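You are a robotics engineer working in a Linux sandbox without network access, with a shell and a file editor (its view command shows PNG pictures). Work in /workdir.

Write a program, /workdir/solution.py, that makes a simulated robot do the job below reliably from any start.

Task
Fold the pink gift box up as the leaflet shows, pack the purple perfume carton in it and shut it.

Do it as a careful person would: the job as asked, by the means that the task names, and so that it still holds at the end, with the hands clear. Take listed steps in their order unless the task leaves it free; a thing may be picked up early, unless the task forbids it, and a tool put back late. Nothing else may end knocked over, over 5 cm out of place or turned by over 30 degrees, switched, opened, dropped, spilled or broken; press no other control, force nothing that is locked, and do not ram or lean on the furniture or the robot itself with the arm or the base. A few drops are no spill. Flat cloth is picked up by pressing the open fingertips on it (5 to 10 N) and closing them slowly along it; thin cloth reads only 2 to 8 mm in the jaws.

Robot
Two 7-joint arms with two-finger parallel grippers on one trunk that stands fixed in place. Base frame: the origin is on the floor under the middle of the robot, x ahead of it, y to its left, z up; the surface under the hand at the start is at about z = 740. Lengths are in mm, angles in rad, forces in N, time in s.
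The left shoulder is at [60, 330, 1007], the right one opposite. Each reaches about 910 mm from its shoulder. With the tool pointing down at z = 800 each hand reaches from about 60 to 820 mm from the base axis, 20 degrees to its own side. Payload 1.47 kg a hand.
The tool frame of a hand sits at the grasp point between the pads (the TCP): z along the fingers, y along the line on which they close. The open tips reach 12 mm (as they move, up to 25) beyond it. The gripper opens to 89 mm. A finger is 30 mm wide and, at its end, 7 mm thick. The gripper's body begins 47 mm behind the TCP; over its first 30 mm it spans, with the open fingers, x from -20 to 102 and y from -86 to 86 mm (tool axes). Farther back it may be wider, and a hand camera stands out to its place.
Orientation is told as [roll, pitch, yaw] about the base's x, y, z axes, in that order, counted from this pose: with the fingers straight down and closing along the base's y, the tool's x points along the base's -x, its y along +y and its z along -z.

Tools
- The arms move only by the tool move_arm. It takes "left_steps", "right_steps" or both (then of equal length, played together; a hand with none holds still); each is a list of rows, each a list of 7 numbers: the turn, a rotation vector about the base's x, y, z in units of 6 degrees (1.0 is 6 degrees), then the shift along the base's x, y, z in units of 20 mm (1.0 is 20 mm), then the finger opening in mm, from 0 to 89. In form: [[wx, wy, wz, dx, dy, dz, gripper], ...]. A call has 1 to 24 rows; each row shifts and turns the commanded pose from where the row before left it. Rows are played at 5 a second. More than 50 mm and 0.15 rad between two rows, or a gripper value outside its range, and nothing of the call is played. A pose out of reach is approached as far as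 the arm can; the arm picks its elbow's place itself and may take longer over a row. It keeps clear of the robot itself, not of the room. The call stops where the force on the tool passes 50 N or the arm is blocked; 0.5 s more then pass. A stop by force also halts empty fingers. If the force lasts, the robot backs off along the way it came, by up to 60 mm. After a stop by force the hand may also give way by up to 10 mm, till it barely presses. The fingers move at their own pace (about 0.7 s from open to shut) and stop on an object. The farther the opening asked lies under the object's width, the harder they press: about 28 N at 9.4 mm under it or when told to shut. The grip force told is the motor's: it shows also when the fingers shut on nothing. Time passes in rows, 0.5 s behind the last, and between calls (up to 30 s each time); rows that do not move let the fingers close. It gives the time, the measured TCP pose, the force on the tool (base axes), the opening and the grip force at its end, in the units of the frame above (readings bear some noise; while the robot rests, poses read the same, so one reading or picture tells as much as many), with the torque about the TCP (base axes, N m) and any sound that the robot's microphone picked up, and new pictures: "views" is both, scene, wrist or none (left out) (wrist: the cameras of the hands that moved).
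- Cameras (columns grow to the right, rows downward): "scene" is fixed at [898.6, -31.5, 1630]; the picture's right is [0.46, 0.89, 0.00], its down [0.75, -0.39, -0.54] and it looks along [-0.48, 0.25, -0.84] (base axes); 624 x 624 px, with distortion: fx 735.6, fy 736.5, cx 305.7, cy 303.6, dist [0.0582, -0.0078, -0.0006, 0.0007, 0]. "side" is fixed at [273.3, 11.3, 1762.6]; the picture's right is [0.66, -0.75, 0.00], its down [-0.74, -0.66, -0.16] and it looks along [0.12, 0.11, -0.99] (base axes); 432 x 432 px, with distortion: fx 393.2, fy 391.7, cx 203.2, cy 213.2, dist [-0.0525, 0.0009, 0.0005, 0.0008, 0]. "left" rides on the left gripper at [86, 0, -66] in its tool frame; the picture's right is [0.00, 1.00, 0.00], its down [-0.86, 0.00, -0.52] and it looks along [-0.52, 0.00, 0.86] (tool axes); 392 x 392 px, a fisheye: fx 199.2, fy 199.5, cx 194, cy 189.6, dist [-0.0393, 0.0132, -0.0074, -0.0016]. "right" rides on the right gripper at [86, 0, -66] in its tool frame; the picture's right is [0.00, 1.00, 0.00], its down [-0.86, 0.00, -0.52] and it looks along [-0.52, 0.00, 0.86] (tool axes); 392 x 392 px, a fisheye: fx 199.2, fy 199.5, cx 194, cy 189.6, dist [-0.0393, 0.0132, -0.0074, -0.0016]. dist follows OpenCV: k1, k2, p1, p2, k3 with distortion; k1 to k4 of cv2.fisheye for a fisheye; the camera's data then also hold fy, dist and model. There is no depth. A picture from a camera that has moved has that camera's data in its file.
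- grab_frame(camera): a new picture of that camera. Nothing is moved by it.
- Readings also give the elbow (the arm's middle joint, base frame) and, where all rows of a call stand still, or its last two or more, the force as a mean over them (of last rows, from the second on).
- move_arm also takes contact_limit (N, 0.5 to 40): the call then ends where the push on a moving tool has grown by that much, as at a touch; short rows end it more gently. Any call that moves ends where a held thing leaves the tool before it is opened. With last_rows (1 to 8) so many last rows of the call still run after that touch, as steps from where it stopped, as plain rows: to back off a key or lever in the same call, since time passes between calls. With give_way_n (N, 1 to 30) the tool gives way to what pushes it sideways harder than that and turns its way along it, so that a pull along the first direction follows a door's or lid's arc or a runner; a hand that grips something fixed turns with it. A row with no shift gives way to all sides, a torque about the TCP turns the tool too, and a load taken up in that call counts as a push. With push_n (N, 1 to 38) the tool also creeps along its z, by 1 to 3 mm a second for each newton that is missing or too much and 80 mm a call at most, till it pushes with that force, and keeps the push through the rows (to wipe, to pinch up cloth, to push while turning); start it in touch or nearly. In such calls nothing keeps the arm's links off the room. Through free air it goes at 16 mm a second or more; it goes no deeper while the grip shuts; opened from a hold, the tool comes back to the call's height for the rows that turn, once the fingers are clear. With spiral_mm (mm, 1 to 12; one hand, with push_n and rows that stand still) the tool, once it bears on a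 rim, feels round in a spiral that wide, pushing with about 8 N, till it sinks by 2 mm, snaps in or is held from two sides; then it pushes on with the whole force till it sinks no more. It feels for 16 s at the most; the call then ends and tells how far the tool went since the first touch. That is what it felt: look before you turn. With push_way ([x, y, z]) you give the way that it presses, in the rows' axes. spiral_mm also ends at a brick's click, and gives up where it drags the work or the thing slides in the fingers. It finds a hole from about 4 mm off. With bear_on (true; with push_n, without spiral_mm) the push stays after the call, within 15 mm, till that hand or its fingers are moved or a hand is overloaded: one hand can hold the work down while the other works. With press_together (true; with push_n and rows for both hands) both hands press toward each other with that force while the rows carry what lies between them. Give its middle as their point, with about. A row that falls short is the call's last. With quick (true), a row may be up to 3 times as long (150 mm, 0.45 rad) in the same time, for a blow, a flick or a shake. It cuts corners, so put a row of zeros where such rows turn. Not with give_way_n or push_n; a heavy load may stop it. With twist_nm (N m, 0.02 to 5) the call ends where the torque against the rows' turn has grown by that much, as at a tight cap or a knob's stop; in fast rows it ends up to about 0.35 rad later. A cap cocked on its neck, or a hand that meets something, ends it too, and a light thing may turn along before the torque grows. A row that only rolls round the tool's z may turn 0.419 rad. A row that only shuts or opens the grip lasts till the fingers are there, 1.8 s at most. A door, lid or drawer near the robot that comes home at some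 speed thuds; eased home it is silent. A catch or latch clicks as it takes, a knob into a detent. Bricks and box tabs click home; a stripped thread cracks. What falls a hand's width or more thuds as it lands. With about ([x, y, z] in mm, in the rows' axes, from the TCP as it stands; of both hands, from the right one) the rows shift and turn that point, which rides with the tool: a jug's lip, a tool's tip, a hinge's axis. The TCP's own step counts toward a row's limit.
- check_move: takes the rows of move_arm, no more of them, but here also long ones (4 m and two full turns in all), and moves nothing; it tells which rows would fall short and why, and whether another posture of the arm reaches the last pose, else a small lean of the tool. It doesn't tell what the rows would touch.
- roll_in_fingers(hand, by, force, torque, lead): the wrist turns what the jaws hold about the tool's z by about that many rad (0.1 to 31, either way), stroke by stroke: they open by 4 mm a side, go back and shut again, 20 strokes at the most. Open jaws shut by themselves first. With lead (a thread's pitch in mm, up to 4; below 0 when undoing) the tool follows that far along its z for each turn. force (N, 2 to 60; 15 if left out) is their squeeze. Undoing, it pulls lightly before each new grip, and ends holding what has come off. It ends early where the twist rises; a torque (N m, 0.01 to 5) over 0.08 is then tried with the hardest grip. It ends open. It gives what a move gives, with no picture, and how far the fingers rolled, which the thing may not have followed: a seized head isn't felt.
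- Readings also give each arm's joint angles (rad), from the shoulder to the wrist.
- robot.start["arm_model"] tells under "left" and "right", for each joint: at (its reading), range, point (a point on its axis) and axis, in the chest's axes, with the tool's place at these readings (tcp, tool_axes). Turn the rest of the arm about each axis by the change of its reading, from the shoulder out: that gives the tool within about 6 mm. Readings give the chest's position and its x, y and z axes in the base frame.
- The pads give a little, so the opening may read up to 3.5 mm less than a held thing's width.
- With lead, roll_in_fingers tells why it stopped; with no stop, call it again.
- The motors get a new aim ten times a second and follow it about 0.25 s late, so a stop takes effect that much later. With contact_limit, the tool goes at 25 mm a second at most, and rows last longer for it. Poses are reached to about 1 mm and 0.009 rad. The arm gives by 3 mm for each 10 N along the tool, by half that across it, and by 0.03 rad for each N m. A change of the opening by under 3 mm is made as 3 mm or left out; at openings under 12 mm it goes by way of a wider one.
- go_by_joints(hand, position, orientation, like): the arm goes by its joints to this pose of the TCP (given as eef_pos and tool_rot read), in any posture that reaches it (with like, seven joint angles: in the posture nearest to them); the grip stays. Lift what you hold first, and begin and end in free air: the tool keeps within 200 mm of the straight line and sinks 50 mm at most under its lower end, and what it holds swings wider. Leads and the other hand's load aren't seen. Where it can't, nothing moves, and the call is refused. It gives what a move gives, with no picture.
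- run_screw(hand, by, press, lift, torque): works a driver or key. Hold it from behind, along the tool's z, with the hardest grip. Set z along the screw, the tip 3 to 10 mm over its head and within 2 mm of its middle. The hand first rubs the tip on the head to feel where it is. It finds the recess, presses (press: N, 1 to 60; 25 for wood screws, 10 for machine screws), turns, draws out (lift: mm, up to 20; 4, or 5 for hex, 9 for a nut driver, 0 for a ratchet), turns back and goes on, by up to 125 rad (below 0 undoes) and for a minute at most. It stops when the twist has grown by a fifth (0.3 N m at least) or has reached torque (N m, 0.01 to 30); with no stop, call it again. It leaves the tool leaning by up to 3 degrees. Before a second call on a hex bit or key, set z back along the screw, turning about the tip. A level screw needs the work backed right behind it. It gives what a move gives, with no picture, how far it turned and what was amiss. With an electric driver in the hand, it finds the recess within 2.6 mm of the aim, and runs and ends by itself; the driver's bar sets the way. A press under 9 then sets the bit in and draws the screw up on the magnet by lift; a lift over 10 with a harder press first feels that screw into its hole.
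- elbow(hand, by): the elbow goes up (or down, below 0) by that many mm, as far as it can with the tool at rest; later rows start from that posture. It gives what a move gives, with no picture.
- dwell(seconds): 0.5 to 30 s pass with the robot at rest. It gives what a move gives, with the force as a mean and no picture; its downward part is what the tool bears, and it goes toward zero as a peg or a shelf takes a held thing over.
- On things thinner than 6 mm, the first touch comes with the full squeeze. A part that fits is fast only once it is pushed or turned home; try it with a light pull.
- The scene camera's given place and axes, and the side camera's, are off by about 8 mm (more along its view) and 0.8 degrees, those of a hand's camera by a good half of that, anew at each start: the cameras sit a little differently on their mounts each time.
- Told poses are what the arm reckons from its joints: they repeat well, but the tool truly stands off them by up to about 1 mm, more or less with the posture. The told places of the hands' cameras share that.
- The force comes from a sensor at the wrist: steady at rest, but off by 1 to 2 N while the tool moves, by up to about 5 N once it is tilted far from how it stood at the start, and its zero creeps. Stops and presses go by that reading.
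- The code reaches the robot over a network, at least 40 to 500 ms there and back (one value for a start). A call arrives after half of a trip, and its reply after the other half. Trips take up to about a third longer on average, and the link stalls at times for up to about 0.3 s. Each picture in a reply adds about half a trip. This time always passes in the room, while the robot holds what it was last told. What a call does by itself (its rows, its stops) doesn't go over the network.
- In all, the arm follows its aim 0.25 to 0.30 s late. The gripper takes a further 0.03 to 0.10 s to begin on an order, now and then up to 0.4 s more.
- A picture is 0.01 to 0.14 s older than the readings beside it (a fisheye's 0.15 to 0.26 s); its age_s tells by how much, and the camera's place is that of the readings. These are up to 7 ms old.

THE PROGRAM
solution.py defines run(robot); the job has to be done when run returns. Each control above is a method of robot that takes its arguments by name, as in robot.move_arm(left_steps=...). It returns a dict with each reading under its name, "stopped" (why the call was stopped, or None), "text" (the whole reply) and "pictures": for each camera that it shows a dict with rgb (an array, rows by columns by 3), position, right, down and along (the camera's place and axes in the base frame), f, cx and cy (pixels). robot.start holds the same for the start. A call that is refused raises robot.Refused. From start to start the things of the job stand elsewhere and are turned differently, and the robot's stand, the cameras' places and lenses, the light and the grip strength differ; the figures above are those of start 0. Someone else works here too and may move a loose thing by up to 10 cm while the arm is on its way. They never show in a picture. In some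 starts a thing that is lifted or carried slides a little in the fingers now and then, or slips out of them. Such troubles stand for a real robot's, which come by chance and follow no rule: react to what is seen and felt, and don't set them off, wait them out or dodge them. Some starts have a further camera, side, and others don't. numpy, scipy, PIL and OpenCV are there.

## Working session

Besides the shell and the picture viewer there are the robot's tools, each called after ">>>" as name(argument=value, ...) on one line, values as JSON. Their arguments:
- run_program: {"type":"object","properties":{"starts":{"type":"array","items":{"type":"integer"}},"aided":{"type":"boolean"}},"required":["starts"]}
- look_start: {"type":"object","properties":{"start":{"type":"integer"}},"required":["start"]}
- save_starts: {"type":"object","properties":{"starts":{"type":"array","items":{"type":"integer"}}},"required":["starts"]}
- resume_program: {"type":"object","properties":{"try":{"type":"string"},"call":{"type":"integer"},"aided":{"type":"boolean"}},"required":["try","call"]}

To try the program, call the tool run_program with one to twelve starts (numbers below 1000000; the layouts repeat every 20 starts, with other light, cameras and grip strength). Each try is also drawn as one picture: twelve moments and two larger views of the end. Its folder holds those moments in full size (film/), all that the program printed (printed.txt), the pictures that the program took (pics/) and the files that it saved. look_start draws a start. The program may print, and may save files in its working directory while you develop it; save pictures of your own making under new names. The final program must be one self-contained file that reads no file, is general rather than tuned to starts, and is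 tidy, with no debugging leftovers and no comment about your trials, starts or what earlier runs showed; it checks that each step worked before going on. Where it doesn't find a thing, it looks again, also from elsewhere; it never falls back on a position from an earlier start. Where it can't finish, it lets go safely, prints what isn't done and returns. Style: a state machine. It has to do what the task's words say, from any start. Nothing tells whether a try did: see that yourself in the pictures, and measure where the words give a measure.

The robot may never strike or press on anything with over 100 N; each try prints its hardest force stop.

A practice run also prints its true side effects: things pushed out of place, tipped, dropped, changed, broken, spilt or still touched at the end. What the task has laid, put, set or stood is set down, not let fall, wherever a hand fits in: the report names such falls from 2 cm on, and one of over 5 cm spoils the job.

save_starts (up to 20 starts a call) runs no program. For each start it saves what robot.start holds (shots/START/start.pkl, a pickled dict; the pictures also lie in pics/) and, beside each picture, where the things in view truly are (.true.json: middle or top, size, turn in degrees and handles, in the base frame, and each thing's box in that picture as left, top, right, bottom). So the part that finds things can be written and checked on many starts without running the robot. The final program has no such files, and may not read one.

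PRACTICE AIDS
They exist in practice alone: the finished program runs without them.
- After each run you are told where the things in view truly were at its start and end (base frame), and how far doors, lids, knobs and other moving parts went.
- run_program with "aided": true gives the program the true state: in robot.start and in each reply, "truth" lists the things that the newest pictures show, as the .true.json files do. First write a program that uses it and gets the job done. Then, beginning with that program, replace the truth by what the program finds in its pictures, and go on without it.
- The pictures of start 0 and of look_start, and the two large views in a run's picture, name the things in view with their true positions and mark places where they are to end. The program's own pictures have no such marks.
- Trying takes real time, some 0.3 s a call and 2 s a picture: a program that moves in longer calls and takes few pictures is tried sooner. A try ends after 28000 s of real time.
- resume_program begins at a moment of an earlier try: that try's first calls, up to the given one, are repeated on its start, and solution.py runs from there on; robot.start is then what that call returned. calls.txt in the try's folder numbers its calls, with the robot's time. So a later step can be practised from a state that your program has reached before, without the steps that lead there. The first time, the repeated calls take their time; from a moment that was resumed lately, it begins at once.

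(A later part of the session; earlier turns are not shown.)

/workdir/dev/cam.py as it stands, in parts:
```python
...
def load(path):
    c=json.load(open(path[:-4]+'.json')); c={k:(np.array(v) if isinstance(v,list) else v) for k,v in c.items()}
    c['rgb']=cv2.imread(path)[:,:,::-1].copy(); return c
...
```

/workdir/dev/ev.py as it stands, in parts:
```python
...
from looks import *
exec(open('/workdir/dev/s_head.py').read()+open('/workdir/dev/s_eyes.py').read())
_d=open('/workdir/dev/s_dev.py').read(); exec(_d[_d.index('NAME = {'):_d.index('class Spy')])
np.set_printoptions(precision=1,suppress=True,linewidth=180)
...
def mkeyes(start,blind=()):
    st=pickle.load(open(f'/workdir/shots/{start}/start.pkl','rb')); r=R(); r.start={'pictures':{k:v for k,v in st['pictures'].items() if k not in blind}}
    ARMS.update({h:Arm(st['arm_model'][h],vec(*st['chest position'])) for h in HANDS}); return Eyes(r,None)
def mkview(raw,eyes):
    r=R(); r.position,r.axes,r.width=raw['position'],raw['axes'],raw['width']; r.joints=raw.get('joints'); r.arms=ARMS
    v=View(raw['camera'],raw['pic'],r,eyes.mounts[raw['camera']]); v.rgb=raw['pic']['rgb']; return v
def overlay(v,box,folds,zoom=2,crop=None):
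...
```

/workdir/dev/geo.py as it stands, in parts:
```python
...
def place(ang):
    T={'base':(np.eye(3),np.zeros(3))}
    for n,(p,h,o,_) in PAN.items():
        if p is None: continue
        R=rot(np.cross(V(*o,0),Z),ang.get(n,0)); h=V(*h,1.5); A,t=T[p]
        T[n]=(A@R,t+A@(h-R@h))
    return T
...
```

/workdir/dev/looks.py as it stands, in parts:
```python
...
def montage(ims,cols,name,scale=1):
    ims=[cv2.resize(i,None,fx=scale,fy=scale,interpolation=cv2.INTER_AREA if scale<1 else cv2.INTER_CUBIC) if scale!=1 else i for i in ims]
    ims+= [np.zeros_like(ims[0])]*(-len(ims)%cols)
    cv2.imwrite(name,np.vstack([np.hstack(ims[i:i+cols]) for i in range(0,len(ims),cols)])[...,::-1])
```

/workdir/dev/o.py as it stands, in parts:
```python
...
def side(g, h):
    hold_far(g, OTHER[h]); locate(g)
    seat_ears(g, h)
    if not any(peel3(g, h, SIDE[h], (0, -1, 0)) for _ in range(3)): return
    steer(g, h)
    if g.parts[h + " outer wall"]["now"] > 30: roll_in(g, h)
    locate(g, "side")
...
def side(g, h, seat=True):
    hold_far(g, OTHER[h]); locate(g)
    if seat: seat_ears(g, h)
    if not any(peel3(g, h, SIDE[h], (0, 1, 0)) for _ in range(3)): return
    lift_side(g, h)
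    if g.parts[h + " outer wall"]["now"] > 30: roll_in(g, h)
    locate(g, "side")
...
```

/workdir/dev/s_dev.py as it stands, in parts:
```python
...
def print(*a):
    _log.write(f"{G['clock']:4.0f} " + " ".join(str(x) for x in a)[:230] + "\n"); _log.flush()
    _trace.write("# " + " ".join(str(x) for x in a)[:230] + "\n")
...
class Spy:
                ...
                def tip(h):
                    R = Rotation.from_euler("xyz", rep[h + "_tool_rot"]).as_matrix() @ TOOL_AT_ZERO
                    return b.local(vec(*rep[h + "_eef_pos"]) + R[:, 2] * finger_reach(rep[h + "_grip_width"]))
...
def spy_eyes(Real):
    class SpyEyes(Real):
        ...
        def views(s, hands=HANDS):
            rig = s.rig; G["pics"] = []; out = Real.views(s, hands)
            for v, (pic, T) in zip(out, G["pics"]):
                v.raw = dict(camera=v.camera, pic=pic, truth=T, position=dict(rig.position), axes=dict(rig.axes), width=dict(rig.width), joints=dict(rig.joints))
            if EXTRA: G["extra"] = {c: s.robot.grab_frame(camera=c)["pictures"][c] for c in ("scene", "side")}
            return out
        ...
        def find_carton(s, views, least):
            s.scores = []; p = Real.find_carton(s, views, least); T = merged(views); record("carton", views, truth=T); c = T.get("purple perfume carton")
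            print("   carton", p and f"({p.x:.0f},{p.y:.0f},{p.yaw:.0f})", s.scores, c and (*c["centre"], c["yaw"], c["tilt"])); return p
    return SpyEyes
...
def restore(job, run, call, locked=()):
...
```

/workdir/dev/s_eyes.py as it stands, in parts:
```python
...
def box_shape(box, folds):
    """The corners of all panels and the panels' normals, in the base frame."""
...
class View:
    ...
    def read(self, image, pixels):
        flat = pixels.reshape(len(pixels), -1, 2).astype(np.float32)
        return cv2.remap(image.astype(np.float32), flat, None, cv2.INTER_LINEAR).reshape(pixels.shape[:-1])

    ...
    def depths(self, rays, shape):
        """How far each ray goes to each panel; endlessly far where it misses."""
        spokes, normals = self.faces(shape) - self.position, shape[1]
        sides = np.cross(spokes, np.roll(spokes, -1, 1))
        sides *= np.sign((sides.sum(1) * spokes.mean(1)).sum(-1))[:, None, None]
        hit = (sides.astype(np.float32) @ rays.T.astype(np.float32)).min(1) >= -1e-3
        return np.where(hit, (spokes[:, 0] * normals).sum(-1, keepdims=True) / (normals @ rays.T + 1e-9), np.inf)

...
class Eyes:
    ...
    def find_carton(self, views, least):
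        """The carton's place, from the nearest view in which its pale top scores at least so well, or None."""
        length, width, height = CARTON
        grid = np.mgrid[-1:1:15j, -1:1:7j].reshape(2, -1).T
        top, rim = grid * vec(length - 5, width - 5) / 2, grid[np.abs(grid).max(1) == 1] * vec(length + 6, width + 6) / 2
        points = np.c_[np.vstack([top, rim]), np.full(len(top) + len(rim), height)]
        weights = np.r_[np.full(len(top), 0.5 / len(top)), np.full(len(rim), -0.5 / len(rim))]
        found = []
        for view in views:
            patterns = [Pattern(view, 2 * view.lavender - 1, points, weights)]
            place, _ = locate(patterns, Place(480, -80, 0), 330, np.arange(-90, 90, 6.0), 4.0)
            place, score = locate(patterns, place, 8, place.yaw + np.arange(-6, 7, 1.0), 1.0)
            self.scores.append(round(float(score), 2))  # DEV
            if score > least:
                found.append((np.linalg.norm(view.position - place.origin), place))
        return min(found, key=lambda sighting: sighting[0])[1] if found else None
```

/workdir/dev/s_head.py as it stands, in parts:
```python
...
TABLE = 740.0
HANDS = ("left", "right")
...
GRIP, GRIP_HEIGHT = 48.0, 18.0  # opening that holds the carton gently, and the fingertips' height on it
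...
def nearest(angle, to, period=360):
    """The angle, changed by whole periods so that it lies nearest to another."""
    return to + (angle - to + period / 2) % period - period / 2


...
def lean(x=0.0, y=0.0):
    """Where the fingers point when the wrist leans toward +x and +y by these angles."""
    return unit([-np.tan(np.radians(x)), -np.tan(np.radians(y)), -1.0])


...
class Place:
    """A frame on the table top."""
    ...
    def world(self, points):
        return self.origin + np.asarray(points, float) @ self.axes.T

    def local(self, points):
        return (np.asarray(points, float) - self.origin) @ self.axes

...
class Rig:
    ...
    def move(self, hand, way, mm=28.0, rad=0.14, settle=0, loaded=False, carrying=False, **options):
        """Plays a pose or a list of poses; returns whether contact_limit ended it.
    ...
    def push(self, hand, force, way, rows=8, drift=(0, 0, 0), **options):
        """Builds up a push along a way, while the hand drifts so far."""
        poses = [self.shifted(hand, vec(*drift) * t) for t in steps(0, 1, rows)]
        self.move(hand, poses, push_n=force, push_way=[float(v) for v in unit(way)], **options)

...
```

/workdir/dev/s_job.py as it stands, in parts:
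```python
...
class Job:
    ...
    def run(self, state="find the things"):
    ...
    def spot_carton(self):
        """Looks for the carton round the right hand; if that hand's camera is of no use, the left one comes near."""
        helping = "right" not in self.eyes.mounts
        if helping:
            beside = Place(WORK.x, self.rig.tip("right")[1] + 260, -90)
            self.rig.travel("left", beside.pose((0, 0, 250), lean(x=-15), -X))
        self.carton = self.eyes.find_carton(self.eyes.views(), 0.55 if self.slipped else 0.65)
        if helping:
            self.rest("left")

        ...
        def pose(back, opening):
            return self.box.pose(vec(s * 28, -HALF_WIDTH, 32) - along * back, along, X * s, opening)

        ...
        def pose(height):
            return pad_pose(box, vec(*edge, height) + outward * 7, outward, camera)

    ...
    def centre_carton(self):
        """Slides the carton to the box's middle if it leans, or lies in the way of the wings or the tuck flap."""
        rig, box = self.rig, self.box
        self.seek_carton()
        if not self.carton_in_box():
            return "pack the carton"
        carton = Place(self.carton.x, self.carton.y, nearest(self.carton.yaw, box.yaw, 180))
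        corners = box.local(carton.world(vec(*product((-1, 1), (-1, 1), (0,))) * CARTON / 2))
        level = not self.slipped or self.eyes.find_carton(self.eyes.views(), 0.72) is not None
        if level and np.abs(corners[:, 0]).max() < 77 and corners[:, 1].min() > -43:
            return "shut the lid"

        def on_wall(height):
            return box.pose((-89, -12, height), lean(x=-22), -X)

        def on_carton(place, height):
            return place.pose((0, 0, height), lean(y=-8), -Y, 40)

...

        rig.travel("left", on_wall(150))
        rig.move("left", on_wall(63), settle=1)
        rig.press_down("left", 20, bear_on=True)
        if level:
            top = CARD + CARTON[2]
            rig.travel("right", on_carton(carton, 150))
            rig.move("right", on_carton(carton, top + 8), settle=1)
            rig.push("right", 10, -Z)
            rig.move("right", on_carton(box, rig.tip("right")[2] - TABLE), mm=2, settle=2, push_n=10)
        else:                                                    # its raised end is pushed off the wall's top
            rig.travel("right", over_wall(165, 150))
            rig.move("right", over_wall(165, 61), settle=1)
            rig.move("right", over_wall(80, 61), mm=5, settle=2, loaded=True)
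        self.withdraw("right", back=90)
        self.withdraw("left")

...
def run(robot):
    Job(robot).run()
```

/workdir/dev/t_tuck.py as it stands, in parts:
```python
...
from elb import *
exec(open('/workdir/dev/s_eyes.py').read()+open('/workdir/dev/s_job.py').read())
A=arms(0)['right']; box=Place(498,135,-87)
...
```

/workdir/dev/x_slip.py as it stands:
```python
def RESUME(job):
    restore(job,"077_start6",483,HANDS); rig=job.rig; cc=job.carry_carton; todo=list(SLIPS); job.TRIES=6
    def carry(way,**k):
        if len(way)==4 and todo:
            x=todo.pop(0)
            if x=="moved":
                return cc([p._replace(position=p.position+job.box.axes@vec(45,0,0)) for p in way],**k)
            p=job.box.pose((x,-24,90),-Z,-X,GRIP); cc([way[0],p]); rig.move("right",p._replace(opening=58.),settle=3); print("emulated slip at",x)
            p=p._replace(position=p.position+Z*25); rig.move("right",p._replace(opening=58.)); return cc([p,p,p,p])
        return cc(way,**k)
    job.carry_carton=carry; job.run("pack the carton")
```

>>> resume_program(try="077_start6", call=483, aided=true)

```text
start 6: the program ran to its end; ended at 1102 s after 93 calls; force stops 0; side effects: none; picture: runs/084_start6/film.png
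truly, at the start (base frame, mm): pink gift box middle [421.0, 216.0, 741.0], turned -59.0 degrees; purple perfume carton middle [470.0, -132.0, 758.0], turned 45.0 degrees; pink gift box inside top [424.0, 218.0, 743.0], turned -59.0 degrees; pink gift box left lid wing middle [505.0, 386.0, 741.0], turned to 0.0 degrees (shut 90.0, open 0.0); pink gift box left back ear middle [429.0, 354.0, 741.0], turned to 0.0 degrees (shut 90.0, open 0.0); pink gift box lid middle [557.0, 299.0, 741.0], turned to -0.0 degrees (shut 90.0, open 0.0); pink gift box tuck flap middle [621.0, 339.0, 741.0], turned to 0.0 degrees (shut 90.0, open 0.0); pink gift box right inner wall middle [514.0, 63.0, 741.0], turned to 0.0 degrees (shut 90.0, open 0.0); pink gift box back wall middle [489.0, 258.0, 741.0], turned to -0.0 degrees (shut 90.0, open 0.0); pink gift box left wall top middle [342.0, 344.0, 741.0], turned to 0.0 degrees (shut 90.0, open 0.0); pink gift box right wall top middle [499.0, 88.0, 741.0], turned to 0.0 degrees (shut 90.0, open 0.0); pink gift box left outer wall middle [358.0, 319.0, 741.0], turned to -0.0 degrees (shut 90.0, open 0.0); pink gift box left inner wall middle [327.0, 369.0, 741.0], turned to 0.0 degrees (shut 90.0, open 0.0); gift box leaflet middle [756.0, 103.0, 873.0], turned -107.0 degrees; pink gift box right outer wall middle [483.0, 114.0, 741.0], turned to -0.0 degrees (shut 90.0, open 0.0); pink gift box right front ear middle [412.0, 78.0, 741.0], turned to -0.0 degrees (shut 90.0, open 0.0)
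truly, at the end (base frame, mm): pink gift box middle [461.0, 153.0, 741.0], turned -86.0 degrees; purple perfume carton middle [449.0, 136.0, 761.0], turned 96.0 degrees; pink gift box inside top [465.0, 153.0, 743.0], turned -86.0 degrees; pink gift box left wall top middle [455.0, 243.0, 794.0], turned to 92.8 degrees (shut 90.0, open 0.0); pink gift box right wall top middle [467.0, 63.0, 794.0], turned to 93.0 degrees (shut 90.0, open 0.0); pink gift box left outer wall middle [454.0, 246.0, 768.0], turned to 89.5 degrees (shut 90.0, open 0.0); pink gift box left lid wing middle [456.0, 234.0, 773.0], turned to 92.8 degrees (shut 90.0, open 0.0); pink gift box right outer wall middle [468.0, 59.0, 768.0], turned to 89.5 degrees (shut 90.0, open 0.0); pink gift box right lid wing middle [467.0, 71.0, 773.0], turned to 91.6 degrees (shut 90.0, open 0.0); pink gift box left inner wall middle [455.0, 239.0, 768.0], turned to 86.5 degrees (shut 90.0, open 0.0); pink gift box right inner wall middle [467.0, 67.0, 768.0], turned to 86.2 degrees (shut 90.0, open 0.0); pink gift box lid middle [462.0, 153.0, 792.0], turned to 91.5 degrees (shut 90.0, open 0.0); pink gift box front wall middle [407.0, 149.0, 768.0], turned to 89.5 degrees (shut 90.0, open 0.0); pink gift box tuck flap middle [410.0, 149.0, 767.0], turned to 88.0 degrees (shut 90.0, open 0.0); pink gift box back wall middle [514.0, 156.0, 768.0], turned to 91.0 degrees (shut 90.0, open 0.0); gift box leaflet middle [756.0, 103.0, 873.0], turned -107.0 degrees
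truly, parts that move: pink gift box left lid wing turns from 90 (shut) to 0 (open) degrees: 0 at the start, 0 to 92.9 on the way, 92.8 at the end; pink gift box left back ear turns from 90 (shut) to 0 (open) degrees: 0 at the start, 0 to 0 on the way, 0 at the end; pink gift box lid turns from 90 (shut) to 0 (open) degrees: -0 at the start, -28.5 to 91.5 on the way, 91.5 at the end; pink gift box tuck flap turns from 90 (shut) to 0 (open) degrees: 0 at the start, 0 to 115.7 on the way, 88 at the end; pink gift box right inner wall turns from 90 (shut) to 0 (open) degrees: 0 at the start, 0 to 86.2 on the way, 86.2 at the end; pink gift box back wall turns from 90 (shut) to 0 (open) degrees: -0 at the start, -0 to 91.5 on the way, 91 at the end; pink gift box left wall top turns from 90 (shut) to 0 (open) degrees: 0 at the start, 0 to 92.8 on the way, 92.8 at the end; pink gift box right wall top turns from 90 (shut) to 0 (open) degrees: 0 at the start, 0 to 93 on the way, 93 at the end
```

```bash
cd /workdir && d=$(ls -d runs/* | tail -1); echo $d; cat $d/log.txt | cut -c1-160 | tail -n +6; grep -E "centre_carton|press_down" $d/trace.txt | grep " r " | sed -E 's/q\[[^]]*\].*//' | cut -c1-150 | head -16
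```

```text
runs/084_start6
 979 emulated slip at 66
 982 pack the carton: the carton has slipped out
 994    look2 c32 (465,154,-88) d[-21.   2.] 352/381 err[-0.6 -0. ]0.6   
 996    carton (439,136,-89) [0.84, 0.73] (439.0, 136.0, 761.0, 91.0, 0)
 996 == centre the carton c35 real 79
 998    carton (440,135,-89) [0.84, 0.72] (439.0, 136.0, 761.0, 91.0, 0)
1000    carton (439,135,-89) [0.82, 0.72] (439.0, 136.0, 761.0, 91.0, 0)
1038    look2 c60 (465,154,-88) d[-0.  0.] 390/431 err[-0.6  0. ]0.6   
1040    carton (453,142,-86) [0.81, 0.87] (452.0, 136.0, 761.0, 93.0, 0)
1042    carton (453,142,-86) [0.81, 0.87] (452.0, 136.0, 761.0, 93.0, 0)
1042 == shut the lid c66 real 167
1102    look2 c93 (461,154,-86) d[-0. -4.] 304/325 err[-0.6 -0.1]0.4 lid=90 tuck=88  
1102 Done: the box is folded up, packed and shut.
c47 1014.9 RESUME/centre_carton r [ 18.5 -26.   47. ] F[ 0.1  0.1 -0.3] w40.0 
c48 1017.6 centre_carton/push r [ 15.5 -25.9  40.6] F[ 0.7 -1.3  8. ] w40.3 
c49 1021.9 RESUME/centre_carton r [ 2.6 -1.2 40.9] F[ 3.3 -4.6 10.3] w40.3 
c50 1023.8 centre_carton/withdraw r [  3.2 -13.  137.3] F[ 0.3  0.1 -0.3] w39.5 
```

```bash
cd /workdir && python3 - <<'E'
p='dev/s_job.py'; s=open(p).read()
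def rep(a,b):
    global s
    assert s.count(a)==1,(a,s.count(a)); s=s.replace(a,b)
rep('''        self.carton = self.eyes.find_carton(self.eyes.views(), 0.55 if self.slipped else 0.65)
''','''        sightings = self.eyes.find_carton(self.eyes.views(), 0.55 if self.slipped else 0.65)
        self.carton = sightings[0] if sightings else None
''')
rep('''        carton = Place(self.carton.x, self.carton.y, nearest(self.carton.yaw, box.yaw, 180))
''','''
        # The top of a carton that leans looks out of shape. A side wall hides its end from the camera on that side.
        level = self.eyes.find_carton(self.eyes.views(), 0.7 if self.slipped else 0.6)
        seen = max(level or [self.carton], key=lambda place: abs(box.local(place.origin)[0]))
        carton = Place(seen.x, seen.y, nearest(seen.yaw, box.yaw, 180))
''')
rep('''        level = not self.slipped or self.eyes.find_carton(self.eyes.views(), 0.72) is not None
''','')
rep('''            rig.push("right", 10, -Z)
            rig.move("right", on_carton(box, rig.tip("right")[2] - TABLE), mm=2, settle=2, push_n=10)
''','''            rig.push("right", 16, -Z)
            rig.move("right", on_carton(box, rig.tip("right")[2] - TABLE), mm=2, settle=2, push_n=16)
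''')
open(p,'w').write(s)
p='dev/s_eyes.py'; s=open(p).read()
rep('''        """The carton's place, from the nearest view in which its pale top scores at least so well, or None."""
''','''        """The carton's places in the views where its pale top scores at least so well, nearest view first."""
''')
rep("return min(found, key=lambda sighting: sighting[0])[1] if found else None","return [place for _, place in sorted(found, key=lambda sighting: sighting[0])]")
open(p,'w').write(s)
p='dev/s_dev.py'; s=open(p).read()
rep('''p and f"({p.x:.0f},{p.y:.0f},{p.yaw:.0f})", s.scores''','''"".join(f"({q.x:.0f},{q.y:.0f},{q.yaw:.0f})" for q in p) or None, s.scores''')
open(p,'w').write(s)
E
dev/build s_eyes.py "SLIPS=[76]
$(cat dev/x_slip.py)"
```

```text
(no output)
```

>>> resume_program(try="077_start6", call=483, aided=true)

```text
start 6: the program ran to its end; ended at 1101 s after 92 calls; force stops 0; side effects: gift perfume was dropped, not set down; purple perfume carton was let fall 5 cm into its place; picture: runs/085_start6/film.png
truly, at the start (base frame, mm): pink gift box middle [421.0, 216.0, 741.0], turned -59.0 degrees; purple perfume carton middle [470.0, -132.0, 758.0], turned 45.0 degrees; pink gift box inside top [424.0, 218.0, 743.0], turned -59.0 degrees; pink gift box left lid wing middle [505.0, 386.0, 741.0], turned to 0.0 degrees (shut 90.0, open 0.0); pink gift box left back ear middle [429.0, 354.0, 741.0], turned to 0.0 degrees (shut 90.0, open 0.0); pink gift box lid middle [557.0, 299.0, 741.0], turned to -0.0 degrees (shut 90.0, open 0.0); pink gift box tuck flap middle [621.0, 339.0, 741.0], turned to 0.0 degrees (shut 90.0, open 0.0); pink gift box right inner wall middle [514.0, 63.0, 741.0], turned to 0.0 degrees (shut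 90.0, open 0.0); pink gift box back wall middle [489.0, 258.0, 741.0], turned to -0.0 degrees (shut 90.0, open 0.0); pink gift box left wall top middle [342.0, 344.0, 741.0], turned to 0.0 degrees (shut 90.0, open 0.0); pink gift box right wall top middle [499.0, 88.0, 741.0], turned to 0.0 degrees (shut 90.0, open 0.0); pink gift box left outer wall middle [358.0, 319.0, 741.0], turned to -0.0 degrees (shut 90.0, open 0.0); pink gift box left inner wall middle [327.0, 369.0, 741.0], turned to 0.0 degrees (shut 90.0, open 0.0); gift box leaflet middle [756.0, 103.0, 873.0], turned -107.0 degrees; pink gift box right outer wall middle [483.0, 114.0, 741.0], turned to -0.0 degrees (shut 90.0, open 0.0); pink gift box right front ear middle [412.0, 78.0, 741.0], turned to -0.0 degrees (shut 90.0, open 0.0)
truly, at the end (base frame, mm): pink gift box middle [460.0, 150.0, 741.0], turned -87.0 degrees; purple perfume carton middle [458.0, 151.0, 761.0], turned 93.0 degrees; pink gift box inside top [464.0, 150.0, 743.0], turned -87.0 degrees; pink gift box left wall top middle [455.0, 240.0, 794.0], turned to 92.8 degrees (shut 90.0, open 0.0); pink gift box right wall top middle [465.0, 60.0, 794.0], turned to 93.0 degrees (shut 90.0, open 0.0); pink gift box left outer wall middle [455.0, 243.0, 768.0], turned to 89.5 degrees (shut 90.0, open 0.0); pink gift box left lid wing middle [456.0, 231.0, 773.0], turned to 92.8 degrees (shut 90.0, open 0.0); pink gift box right outer wall middle [465.0, 56.0, 768.0], turned to 89.5 degrees (shut 90.0, open 0.0); pink gift box left inner wall middle [455.0, 236.0, 768.0], turned to 86.5 degrees (shut 90.0, open 0.0); pink gift box right lid wing middle [465.0, 69.0, 773.0], turned to 91.6 degrees (shut 90.0, open 0.0); pink gift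 box right inner wall middle [465.0, 64.0, 768.0], turned to 86.2 degrees (shut 90.0, open 0.0); pink gift box lid middle [461.0, 150.0, 792.0], turned to 91.5 degrees (shut 90.0, open 0.0); pink gift box front wall middle [406.0, 147.0, 768.0], turned to 89.3 degrees (shut 90.0, open 0.0); pink gift box tuck flap middle [409.0, 147.0, 767.0], turned to 87.9 degrees (shut 90.0, open 0.0); pink gift box back wall middle [514.0, 153.0, 768.0], turned to 90.6 degrees (shut 90.0, open 0.0); gift box leaflet middle [756.0, 103.0, 873.0], turned -107.0 degrees
truly, parts that move: pink gift box left lid wing turns from 90 (shut) to 0 (open) degrees: 0 at the start, 0 to 92.9 on the way, 92.8 at the end; pink gift box left back ear turns from 90 (shut) to 0 (open) degrees: 0 at the start, 0 to 0 on the way, 0 at the end; pink gift box lid turns from 90 (shut) to 0 (open) degrees: -0 at the start, -28.5 to 91.5 on the way, 91.5 at the end; pink gift box tuck flap turns from 90 (shut) to 0 (open) degrees: 0 at the start, 0 to 111.6 on the way, 87.9 at the end; pink gift box right inner wall turns from 90 (shut) to 0 (open) degrees: 0 at the start, 0 to 86.2 on the way, 86.2 at the end; pink gift box back wall turns from 90 (shut) to 0 (open) degrees: -0 at the start, -0 to 91.5 on the way, 90.6 at the end; pink gift box left wall top turns from 90 (shut) to 0 (open) degrees: 0 at the start, 0 to 92.8 on the way, 92.8 at the end; pink gift box right wall top turns from 90 (shut) to 0 (open) degrees: 0 at the start, 0 to 93.1 on the way, 93 at the end
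```

```bash
cd /workdir && d=$(ls -d runs/* | tail -1); echo $d; cat $d/log.txt | cut -c1-160 | tail -n +6 | head -30; grep -E "centre_carton|press_down" $d/trace.txt | grep " r " | sed -E 's/q\[[^]]*\].*//' | cut -c1-150 | head -16
```

```text
runs/085_start6
 980 emulated slip at 76
 983 pack the carton: the carton has slipped out
 994    look2 c32 (464,148,-87) d[-16.   1.] 350/379 err[-0.3 -0.2]0.5   
 997    carton (440,136,-88)(440,132,-88) [0.86, 0.74] (439.0, 132.0, 761.0, 92.0, 0)
 997 == centre the carton c35 real 64
 998    carton (440,136,-88)(440,132,-88) [0.87, 0.74] (439.0, 132.0, 761.0, 92.0, 0)
1000    carton (440,136,-88)(440,132,-88) [0.86, 0.74] (439.0, 132.0, 761.0, 92.0, 0)
1023    stop: stopped in row 1 (right hand): the held thing left the tool; the commanded pose is now the measured one
1038    look2 c59 (464,149,-88) d[-0. -0.] 364/389 err[-0.8 -0.3]0.4   
1040    carton (462,151,-88)(463,147,-88) [0.88, 0.78] (462.0, 148.0, 761.0, 92.0, 0)
1042    carton (462,151,-88)(462,147,-87) [0.88, 0.78] (462.0, 148.0, 761.0, 92.0, 0)
1042 == shut the lid c65 real 168
1100    look2 c92 (460,151,-87) d[-2. -4.] 318/335 err[-0.7  0.1]0.1 lid=90 tuck=88  
1100 Done: the box is folded up, packed and shut.
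c47 1015.5 RESUME/centre_carton r [ 15.7 -25.5  47. ] F[-0.3 -0.4 -0.1] w40.0 
c48 1017.8 centre_carton/push r [ 12.8 -25.3  40.8] F[ 2.5 -3.5 14. ] w40.3 
c49 1022.4 RESUME/centre_carton r [-1.2 -0.7 40.4] F[ 2.  -3.8 16. ] w41.6 
c50 1023.2 centre_carton/withdraw r [ 1.  -0.9 41.1] F[ 1.3 -0.4  2.2] w40.3 
c51 1024.9 centre_carton/withdraw r [ -0.4 -14.2 141.2] F[ 0.1 -0.1 -0.4] w40.3 
```

```bash
cd /workdir && cat > dev/x_lean.py <<'E'
def RESUME(job):
    restore(job,"077_start6",483,HANDS); rig=job.rig; cc=job.carry_carton; todo=[1]
    def carry(way,**k):
        if len(way)==4 and todo:
            todo.pop(); box=job.box
            def P(x,z,t,o=GRIP): return box.pose((x,-12,z),lean(x=-t),-X,o)
            cc([way[0],box.pose((25,-24,92),-Z,-X,GRIP),P(25,80,28),P(32,52,28)],mm=10)
            rig.move("right",P(32,52,28,58),settle=3); rig.move("right",P(-10,130,28,58)); print("emulated lean")
            return cc([P(-10,130,28)]*4)
        return cc(way,**k)
    job.carry_carton=carry; job.run("pack the carton")
E
dev/build s_eyes.py "SLIPS=[62]
$(cat dev/x_slip.py)"
```

```text
(no output)
```

>>> resume_program(try="077_start6", call=483, aided=true)

```text
start 6: the program ran to its end; ended at 1105 s after 94 calls; force stops 0; side effects: gift perfume was dropped, not set down; purple perfume carton was let fall 5 cm into its place; picture: runs/086_start6/film.png
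truly, at the start (base frame, mm): pink gift box middle [421.0, 216.0, 741.0], turned -59.0 degrees; purple perfume carton middle [470.0, -132.0, 758.0], turned 45.0 degrees; pink gift box inside top [424.0, 218.0, 743.0], turned -59.0 degrees; pink gift box left lid wing middle [505.0, 386.0, 741.0], turned to 0.0 degrees (shut 90.0, open 0.0); pink gift box left back ear middle [429.0, 354.0, 741.0], turned to 0.0 degrees (shut 90.0, open 0.0); pink gift box lid middle [557.0, 299.0, 741.0], turned to -0.0 degrees (shut 90.0, open 0.0); pink gift box tuck flap middle [621.0, 339.0, 741.0], turned to 0.0 degrees (shut 90.0, open 0.0); pink gift box right inner wall middle [514.0, 63.0, 741.0], turned to 0.0 degrees (shut 90.0, open 0.0); pink gift box back wall middle [489.0, 258.0, 741.0], turned to -0.0 degrees (shut 90.0, open 0.0); pink gift box left wall top middle [342.0, 344.0, 741.0], turned to 0.0 degrees (shut 90.0, open 0.0); pink gift box right wall top middle [499.0, 88.0, 741.0], turned to 0.0 degrees (shut 90.0, open 0.0); pink gift box left outer wall middle [358.0, 319.0, 741.0], turned to -0.0 degrees (shut 90.0, open 0.0); pink gift box left inner wall middle [327.0, 369.0, 741.0], turned to 0.0 degrees (shut 90.0, open 0.0); gift box leaflet middle [756.0, 103.0, 873.0], turned -107.0 degrees; pink gift box right outer wall middle [483.0, 114.0, 741.0], turned to -0.0 degrees (shut 90.0, open 0.0); pink gift box right front ear middle [412.0, 78.0, 741.0], turned to -0.0 degrees (shut 90.0, open 0.0)
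truly, at the end (base frame, mm): pink gift box middle [461.0, 151.0, 741.0], turned -86.0 degrees; purple perfume carton middle [460.0, 149.0, 761.0], turned 94.0 degrees; pink gift box inside top [465.0, 151.0, 743.0], turned -86.0 degrees; pink gift box left wall top middle [454.0, 241.0, 794.0], turned to 92.8 degrees (shut 90.0, open 0.0); pink gift box right wall top middle [467.0, 61.0, 794.0], turned to 93.1 degrees (shut 90.0, open 0.0); pink gift box left outer wall middle [454.0, 244.0, 768.0], turned to 89.5 degrees (shut 90.0, open 0.0); pink gift box left lid wing middle [455.0, 231.0, 773.0], turned to 92.8 degrees (shut 90.0, open 0.0); pink gift box right outer wall middle [467.0, 57.0, 768.0], turned to 89.5 degrees (shut 90.0, open 0.0); pink gift box right lid wing middle [467.0, 69.0, 773.0], turned to 91.6 degrees (shut 90.0, open 0.0); pink gift box left inner wall middle [454.0, 237.0, 768.0], turned to 86.4 degrees (shut 90.0, open 0.0); pink gift box right inner wall middle [467.0, 64.0, 768.0], turned to 86.2 degrees (shut 90.0, open 0.0); pink gift box lid middle [461.0, 151.0, 792.0], turned to 91.5 degrees (shut 90.0, open 0.0); pink gift box front wall middle [406.0, 147.0, 768.0], turned to 89.3 degrees (shut 90.0, open 0.0); pink gift box tuck flap middle [410.0, 147.0, 767.0], turned to 88.0 degrees (shut 90.0, open 0.0); pink gift box back wall middle [514.0, 154.0, 768.0], turned to 90.8 degrees (shut 90.0, open 0.0); gift box leaflet middle [756.0, 103.0, 873.0], turned -107.0 degrees
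truly, parts that move: pink gift box left lid wing turns from 90 (shut) to 0 (open) degrees: 0 at the start, 0 to 92.9 on the way, 92.8 at the end; pink gift box left back ear turns from 90 (shut) to 0 (open) degrees: 0 at the start, 0 to 0 on the way, 0 at the end; pink gift box lid turns from 90 (shut) to 0 (open) degrees: -0 at the start, -28.5 to 91.5 on the way, 91.5 at the end; pink gift box tuck flap turns from 90 (shut) to 0 (open) degrees: 0 at the start, 0 to 113.4 on the way, 88 at the end; pink gift box right inner wall turns from 90 (shut) to 0 (open) degrees: 0 at the start, 0 to 86.2 on the way, 86.2 at the end; pink gift box back wall turns from 90 (shut) to 0 (open) degrees: -0 at the start, -0 to 91.5 on the way, 90.8 at the end; pink gift box left wall top turns from 90 (shut) to 0 (open) degrees: 0 at the start, 0 to 92.8 on the way, 92.8 at the end; pink gift box right wall top turns from 90 (shut) to 0 (open) degrees: 0 at the start, 0 to 93.1 on the way, 93.1 at the end
```

```bash
cd /workdir && d=$(ls -d runs/* | tail -1); echo $d; cat $d/log.txt | cut -c1-160 | tail -n +6 | head -30; grep -E "centre_carton|press_down" $d/trace.txt | grep " r " | sed -E 's/q\[[^]]*\].*//' | cut -c1-150 | head -16
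```

```text
runs/086_start6
 980 emulated slip at 62
 983 pack the carton: the carton has slipped out
 994    look2 c32 (464,151,-87) d[-18.   1.] 362/380 err[-0.7  0.4]-0.2   
 996    carton (446,133,-88)(446,140,-88) [0.89, 0.79] (445.0, 135.0, 761.0, 92.0, 0)
 996 == centre the carton c35 real 79
 998    carton (446,133,-88)(446,140,-88) [0.89, 0.78] (445.0, 135.0, 761.0, 92.0, 0)
1000    carton (446,133,-88)(446,140,-88) [0.89, 0.78] (445.0, 135.0, 761.0, 92.0, 0)
1020    stop: stopped in row 5 (right hand): the held thing left the tool; the commanded pose is now the measured one
1039    look2 c61 (464,151,-87) d[-0. -0.] 363/388 err[-0.8  0.4]-0.2   
1041    carton (464,151,-88)(464,147,-88) [0.89, 0.8] (464.0, 148.0, 761.0, 92.0, 0)
1043    carton (464,151,-88)(464,147,-88) [0.89, 0.8] (464.0, 148.0, 761.0, 92.0, 0)
1043 == shut the lid c67 real 185
1104    look2 c94 (461,151,-86) d[-1. -4.] 308/326 err[-0.3 -0.4]0.2 lid=90 tuck=88  
1104 Done: the box is folded up, packed and shut.
c47 1015.2 RESUME/centre_carton r [ 17.4 -19.1  46.1] F[ 0.2 -0.1  0. ] w40.0 
c48 1018.0 centre_carton/push r [ 14.4 -18.1  40.8] F[ 2.5 -2.8 14.3] w35.9 
c49 1019.6 RESUME/centre_carton r [ 10.3 -12.7  41.2] F[ 0.6 -0.   0.1] w40.3 
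c50 1022.7 RESUME/centre_carton r [-3.6  4.  40.5] F[ 0.6  1.6 11. ] w41.1 
c51 1024.4 centre_carton/withdraw r [  0.8 -12.1 131.1] F[ 0.7  0.2 -0.6] w39.5 
```

```bash
cd /workdir && dev/build s_eyes.py "$(cat dev/x_lean.py)"
```

```text
(no output)
```

>>> resume_program(try="077_start6", call=483, aided=true)

```text
start 6: the program ran to its end; ended at 1161 s after 120 calls; force stops 0; side effects: none; picture: runs/087_start6/film.png
truly, at the start (base frame, mm): pink gift box middle [421.0, 216.0, 741.0], turned -59.0 degrees; purple perfume carton middle [470.0, -132.0, 758.0], turned 45.0 degrees; pink gift box inside top [424.0, 218.0, 743.0], turned -59.0 degrees; pink gift box left lid wing middle [505.0, 386.0, 741.0], turned to 0.0 degrees (shut 90.0, open 0.0); pink gift box left back ear middle [429.0, 354.0, 741.0], turned to 0.0 degrees (shut 90.0, open 0.0); pink gift box lid middle [557.0, 299.0, 741.0], turned to -0.0 degrees (shut 90.0, open 0.0); pink gift box tuck flap middle [621.0, 339.0, 741.0], turned to 0.0 degrees (shut 90.0, open 0.0); pink gift box right inner wall middle [514.0, 63.0, 741.0], turned to 0.0 degrees (shut 90.0, open 0.0); pink gift box back wall middle [489.0, 258.0, 741.0], turned to -0.0 degrees (shut 90.0, open 0.0); pink gift box left wall top middle [342.0, 344.0, 741.0], turned to 0.0 degrees (shut 90.0, open 0.0); pink gift box right wall top middle [499.0, 88.0, 741.0], turned to 0.0 degrees (shut 90.0, open 0.0); pink gift box left outer wall middle [358.0, 319.0, 741.0], turned to -0.0 degrees (shut 90.0, open 0.0); pink gift box left inner wall middle [327.0, 369.0, 741.0], turned to 0.0 degrees (shut 90.0, open 0.0); gift box leaflet middle [756.0, 103.0, 873.0], turned -107.0 degrees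; pink gift box right outer wall middle [483.0, 114.0, 741.0], turned to -0.0 degrees (shut 90.0, open 0.0); pink gift box right front ear middle [412.0, 78.0, 741.0], turned to -0.0 degrees (shut 90.0, open 0.0)
truly, at the end (base frame, mm): pink gift box middle [460.0, 131.0, 741.0], turned -83.0 degrees; purple perfume carton middle [457.0, 123.0, 761.0], turned 97.0 degrees; pink gift box inside top [464.0, 131.0, 743.0], turned -83.0 degrees; pink gift box left wall top middle [449.0, 220.0, 794.0], turned to 92.8 degrees (shut 90.0, open 0.0); pink gift box right wall top middle [471.0, 41.0, 794.0], turned to 93.0 degrees (shut 90.0, open 0.0); pink gift box left outer wall middle [449.0, 224.0, 768.0], turned to 89.5 degrees (shut 90.0, open 0.0); pink gift box left lid wing middle [451.0, 211.0, 773.0], turned to 92.8 degrees (shut 90.0, open 0.0); pink gift box left inner wall middle [450.0, 216.0, 768.0], turned to 86.4 degrees (shut 90.0, open 0.0); pink gift box right outer wall middle [472.0, 38.0, 768.0], turned to 89.5 degrees (shut 90.0, open 0.0); pink gift box right lid wing middle [471.0, 50.0, 773.0], turned to 91.6 degrees (shut 90.0, open 0.0); pink gift box right inner wall middle [471.0, 45.0, 768.0], turned to 86.2 degrees (shut 90.0, open 0.0); pink gift box lid middle [461.0, 131.0, 792.0], turned to 91.5 degrees (shut 90.0, open 0.0); pink gift box front wall middle [407.0, 124.0, 768.0], turned to 89.6 degrees (shut 90.0, open 0.0); pink gift box tuck flap middle [409.0, 124.0, 767.0], turned to 88.0 degrees (shut 90.0, open 0.0); pink gift box back wall middle [513.0, 137.0, 768.0], turned to 90.9 degrees (shut 90.0, open 0.0); gift box leaflet middle [756.0, 103.0, 873.0], turned -107.0 degrees
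truly, parts that move: pink gift box left lid wing turns from 90 (shut) to 0 (open) degrees: 0 at the start, 0 to 92.9 on the way, 92.8 at the end; pink gift box left back ear turns from 90 (shut) to 0 (open) degrees: 0 at the start, 0 to 0 on the way, 0 at the end; pink gift box lid turns from 90 (shut) to 0 (open) degrees: -0 at the start, -28.5 to 91.5 on the way, 91.5 at the end; pink gift box tuck flap turns from 90 (shut) to 0 (open) degrees: 0 at the start, 0 to 116.2 on the way, 88 at the end; pink gift box right inner wall turns from 90 (shut) to 0 (open) degrees: 0 at the start, 0 to 86.2 on the way, 86.2 at the end; pink gift box back wall turns from 90 (shut) to 0 (open) degrees: -0 at the start, -0 to 91.5 on the way, 90.9 at the end; pink gift box left wall top turns from 90 (shut) to 0 (open) degrees: 0 at the start, 0 to 92.8 on the way, 92.8 at the end; pink gift box right wall top turns from 90 (shut) to 0 (open) degrees: 0 at the start, 0 to 93.1 on the way, 93 at the end
```

```bash
cd /workdir && d=$(ls -d runs/* | tail -1); echo $d; cat $d/log.txt | cut -c1-160 | tail -n +6 | head -30; grep -E "centre_carton|press_down" $d/trace.txt | grep " r " | sed -E 's/q\[[^]]*\].*//' | cut -c1-150 | head -16
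```

```text
runs/087_start6
 987 emulated lean
 989 pack the carton: the carton has slipped out
1002    look2 c36 (464,131,-85) d[ 1. -1.] 342/371 err[-1.1  0.2]0.4   
1004    carton (457,102,-80) [0.62, 0.45] (455.0, 98.0, 787.0, 96.0, 28)
1004 == centre the carton c39 real 78
1006    carton (457,102,-80) [0.63, 0.45] (455.0, 98.0, 787.0, 96.0, 28)
1008    carton None [0.63, 0.45] (455.0, 98.0, 787.0, 96.0, 28)
1042    look2 c61 (464,131,-85) d[-0.  0.] 351/379 err[-1.3  0.3]0.2   
1045    carton (454,116,-84)(455,108,-85) [0.8, 0.87] (454.0, 109.0, 761.0, 95.0, 0)
1047    carton (454,116,-84)(455,108,-84) [0.81, 0.86] (454.0, 109.0, 761.0, 95.0, 0)
1088    look2 c86 (464,131,-85) d[0. 0.] 350/379 err[-1.   0.6]0.3   
1091    carton (461,124,-85)(461,124,-84) [0.78, 0.82] (461.0, 122.0, 761.0, 95.0, 0)
1092    carton (461,124,-85)(461,124,-84) [0.78, 0.82] (461.0, 122.0, 761.0, 95.0, 0)
1092 == shut the lid c92 real 296
1161    look2 c120 (459,131,-83) d[-1. -5.] 336/367 err[-0.5 -0.7]0.2 lid=89 tuck=88  
1161 Done: the box is folded up, packed and shut.
c51 1023.0 RESUME/centre_carton r [166.  -10.7  61. ] F[ 0.1 -0.  -0.6] w0.0 
c52 1027.6 RESUME/centre_carton r [79.  -9.8 61. ] F[-0.3 -0.1 -0.4] w0.0 
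c53 1029.4 centre_carton/withdraw r [ 95.2  -9.9 161.7] F[ 0.1 -0.1 -0.2] w0.0 
c73 1064.6 RESUME/centre_carton r [ 21.2 -11.2  47.3] F[ 0.3  0.1 -0.5] w40.0 
c74 1067.4 centre_carton/push r [ 19.8 -10.6  41. ] F[ 4.1 -5.4 17.4] w35.6 
c75 1071.4 RESUME/centre_carton r [-0.2 -1.  40.9] F[-0.4 -1.7  9.5] w36.4 
c76 1073.1 centre_carton/withdraw r [  2.3 -13.8 131.9] F[ 0.1 -0.  -0.6] w39.5 
```

```bash
cd /workdir && cp dev/s_job.py dev/s_job_087.py && cp dev/s_eyes.py dev/s_eyes_087.py && cat dev/looks.py | head -40; sed -n 1,30p dev/t_fit.py
```

```text
import pickle, glob, numpy as np, cv2
def load(run):
    out=[]
    with open(f'/workdir/runs/{run}/looks.pkl','rb') as f:
        while True:
            try: out.append(pickle.load(f))
            except EOFError: break
    return out
def montage(ims,cols,name,scale=1):
    ims=[cv2.resize(i,None,fx=scale,fy=scale,interpolation=cv2.INTER_AREA if scale<1 else cv2.INTER_CUBIC) if scale!=1 else i for i in ims]
    ims+= [np.zeros_like(ims[0])]*(-len(ims)%cols)
    cv2.imwrite(name,np.vstack([np.hstack(ims[i:i+cols]) for i in range(0,len(ims),cols)])[...,::-1])
exec(open('/workdir/dev/ev.py').read())
RUNS=['063_start0','063_start1','063_start3','063_start12','064_start7','064_start14','064_start15','064_start18']
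def usable(views,tb,tf):
    P=edge_points(box_shape(tb,tf)[0]); return [v for v in views if np.linalg.norm(P-v.position,axis=1).min()>130]
def prior_states(L):
    """yield k, record, newly expected flaps, unsure set, true box, true folds"""
    last=dict.fromkeys(FLAPS,0.0)
    for k,l in enumerate(L):
        if l['kind']!='box': continue
        tb,tf=true_box(l['truth']); tf={**l['folds'],**tf}
        new={n:l['folds'][n] for n in l['unsure'] if l['folds'][n]!=last[n]}
        yield k,l,new,set(l['unsure']),tb,tf
        last=tf
def chain(run,ks=None,quiet=False):
    L=load(run); eyes,b,b2,views=calibrated(L); est=dict.fromkeys(FLAPS,0.0); before={}; out=[]; lasttb=None
    for k,l,new,unsure,tb,tf in prior_states(L):
        before={n:before.get(n,est[n]) for n in unsure}; est.update(new)
        if 0<est['back']<25 and 'back' in before: before['base']=0
        else: est['base']=0
        views=usable([mkview(r,eyes) for r in l['views']],tb,tf)
        if not views or (l['state']=='fold the front wall' and 5<tf['front']<60): est=dict(tf); continue
        guess=Place(*l['box'])
        if lasttb is not None and guess.near(lasttb,0.1,0.1): guess=lastbb
        t=time.time(); r=eyes.fit_box(views,guess,dict(est),before,5 if len(views)>1 or 'work' in l['state'] or 'wall' in l['state'][:20] and 'fold' in l['state'] else 0.7); t=time.time()-t
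        bb,f=r or eyes.last; d=tb.local(bb.origin)[:2]; dy=nearest(bb.yaw-tb.yaw,0)
        bad=[n for n in true_box(l['truth'])[1] if not ('ear' in n and tf['left wall']>80) and abs(f[n]-tf[n])>(4.5 if n in('back','lid','base') else 8)]
        if ks is None and (r is None or bad or np.abs(d).max()>2 or abs(dy)>1 or not quiet) or ks and k in ks:
            print(run[4:],k,l['state'][-14:],'NONE' if r is None else '',d,'%.1f'%dy,eyes.counts.tolist(),'%.1fs'%t,' '.join(f"{SHORT[n]}{'*' if n in before else ''}={f[n]:.0f}/{tf[n]:.0f}" for n in bad),flush=True)
        if ks and k in ks: out.append((views,bb,f,tb,tf,dict(est),dict(before),eyes))
        est=dict(f) if r else dict(tf); lasttb,lastbb=tb,bb
```

```bash
cd /workdir && cat dev/ev.py | head -40; sed -n 30,50p dev/t_fit.py
```

```text
"""offline helpers for the vision"""
import sys,os,glob,time; sys.path.insert(0,'/workdir/dev')
from looks import *
exec(open('/workdir/dev/s_head.py').read()+open('/workdir/dev/s_eyes.py').read())
_d=open('/workdir/dev/s_dev.py').read(); exec(_d[_d.index('NAME = {'):_d.index('class Spy')])
np.set_printoptions(precision=1,suppress=True,linewidth=180)
class R: pass
ARMS={}
def mkeyes(start,blind=()):
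    st=pickle.load(open(f'/workdir/shots/{start}/start.pkl','rb')); r=R(); r.start={'pictures':{k:v for k,v in st['pictures'].items() if k not in blind}}
    ARMS.update({h:Arm(st['arm_model'][h],vec(*st['chest position'])) for h in HANDS}); return Eyes(r,None)
def mkview(raw,eyes):
    r=R(); r.position,r.axes,r.width=raw['position'],raw['axes'],raw['width']; r.joints=raw.get('joints'); r.arms=ARMS
    v=View(raw['camera'],raw['pic'],r,eyes.mounts[raw['camera']]); v.rgb=raw['pic']['rgb']; return v
def overlay(v,box,folds,zoom=2,crop=None):
    im=np.clip(v.rgb*(170/np.percentile(v.rgb,90)),0,255); im[v.known<0.5]=im[v.known<0.5]*0.6+np.array([0,0,60])
    im=cv2.resize(im.astype(np.uint8),None,fx=zoom,fy=zoom,interpolation=cv2.INTER_CUBIC)
    sh=box_shape(box,folds); P=edge_points(v.faces(sh)); uv=v.project(P)
    d=v.depths(v.rays(uv),sh).min(0); vis=d>np.linalg.norm(P-v.position,axis=1)-4
    n,s,ac,pl,no=v.find_edges(sh,hanging_on({'base'}),4); e=((uv[s]*ac).sum(-1)-pl)/no
    col={i:((0,255,0) if abs(x)<2.5 else (255,0,0)) for i,x in zip(s,e)}
    for i in np.flatnonzero(vis): cv2.circle(im,tuple(int(x) for x in (uv[i]+.5)*zoom-.5),1,col.get(i,(255,255,0)),-1)
    if crop: x0,y0,w=crop; im=im[y0*zoom:(y0+w)*zoom,x0*zoom:(x0+w)*zoom]
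    return im
def calibrated(L):
    eyes=Eyes(None,None); c=[l for l in L if l['kind']=='calibrate'][-1]; i=L.index(c) if False else [k for k,l in enumerate(L) if l is c][0]
    raws=c['views']+(L[i+1]['views'] if len(c['views'])==8 else [])
    rest=[mkview(r,eyes) for r in raws[-2:]]
    b=eyes.find_blank(rest,Place(490,100,-90)); views=[mkview(r,eyes) for r in raws]
    b2=eyes.calibrate(views,b)
    return eyes,b,b2,views
        est=dict(f) if r else dict(tf); lasttb,lastbb=tb,bb
        if ks and k>=max(ks): break
    return out
if __name__=='__main__':
    for run in sys.argv[1:] or RUNS: chain(run,quiet=True)
```

```bash
cd /workdir && cat > dev/t_shut.py <<'E'
exec(open('/workdir/dev/ev.py').read())
ims=[]
for run,k in [('082_start6',-2),('082_start6',-1)]+[(os.path.basename(d),-1) for d in sorted(glob.glob('/workdir/runs/077_*'))]:
    l=[x for x in load(run) if x['kind']=='box'][k]; eyes=mkeyes(int(run.split('start')[1])); eyes.mounts=l['mounts']; eyes.scores=[]
    views=[mkview(r,eyes) for r in l['views']]; b=Place(*l['result'][0]); f=l['result'][1]
    eyes.find_carton(views,0.5); out=[]
    for lid,tuck in ((90,88),(28,64)):
        g={**f,'lid':lid,'tuck':tuck}; sh=box_shape(b,g); m=0
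        for v in views:
            toward=b.world((0,40,60))-v.position
            rays=v.rays(np.indices(v.pink.shape)[::-1,::2,::2].transpose(1,2,0)); keep=(rays@toward>np.sqrt(max(toward@toward-240**2,0)))&(v.known[::2,::2]>.5)
            m+=np.abs(v.pink[::2,::2][keep]-np.isfinite(v.depths(rays[keep],sh).min(0))).sum()
        out.append(round(float(m)))
    print(run,eyes.scores,out,l['before'])
    if run.startswith('082') and k==-1: ims+=[overlay(v,b,f,1) for v in views]
montage(ims,2,'/workdir/dev/m.png')
E
python3 dev/t_shut.py
```

```text
082_start6 [0.47, 0.86] [1697, 1579] {'lid': np.float64(-27.72644920890864), 'tuck': np.float64(46.07805474580559)}
082_start6 [0.23, 0.78] [1279, 1300] {'lid': np.float64(29.8170353496479), 'tuck': np.float64(87.9046668462653)}
077_start1 [0.23, 0.22] [1451, 1543] {'lid': np.float64(-26.831802574795493), 'tuck': np.float64(45.66500039134589)}
077_start10 [0.24, 0.24, 0.23] [2734, 2801] {'lid': np.float64(-26.419188278372992), 'tuck': np.float64(45.21981868452667)}
077_start14 [0.23, 0.23] [1086, 1226] {'lid': np.float64(-27.080901163257664), 'tuck': np.float64(46.29560263411561)}
077_start15 [0.23, 0.22] [1827, 2046] {'lid': np.float64(-25.306371473410135), 'tuck': np.float64(45.85355396491892)}
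077_start16 [0.23, 0.23] [1296, 1440] {'lid': np.float64(-27.324047477879787), 'tuck': np.float64(45.78033808536447)}
077_start18 [0.22, 0.22] [1045, 1113] {'lid': np.float64(-26.68844864454982), 'tuck': np.float64(45.92007247870899)}
077_start6 [0.22, 0.22] [1621, 1726] {'lid': np.float64(-28.62143847591443), 'tuck': np.float64(45.802326896025804)}
077_start7 [0.22, 0.23] [788, 880] {'lid': np.float64(-27.17515909814797), 'tuck': np.float64(46.11661742629197)}
```

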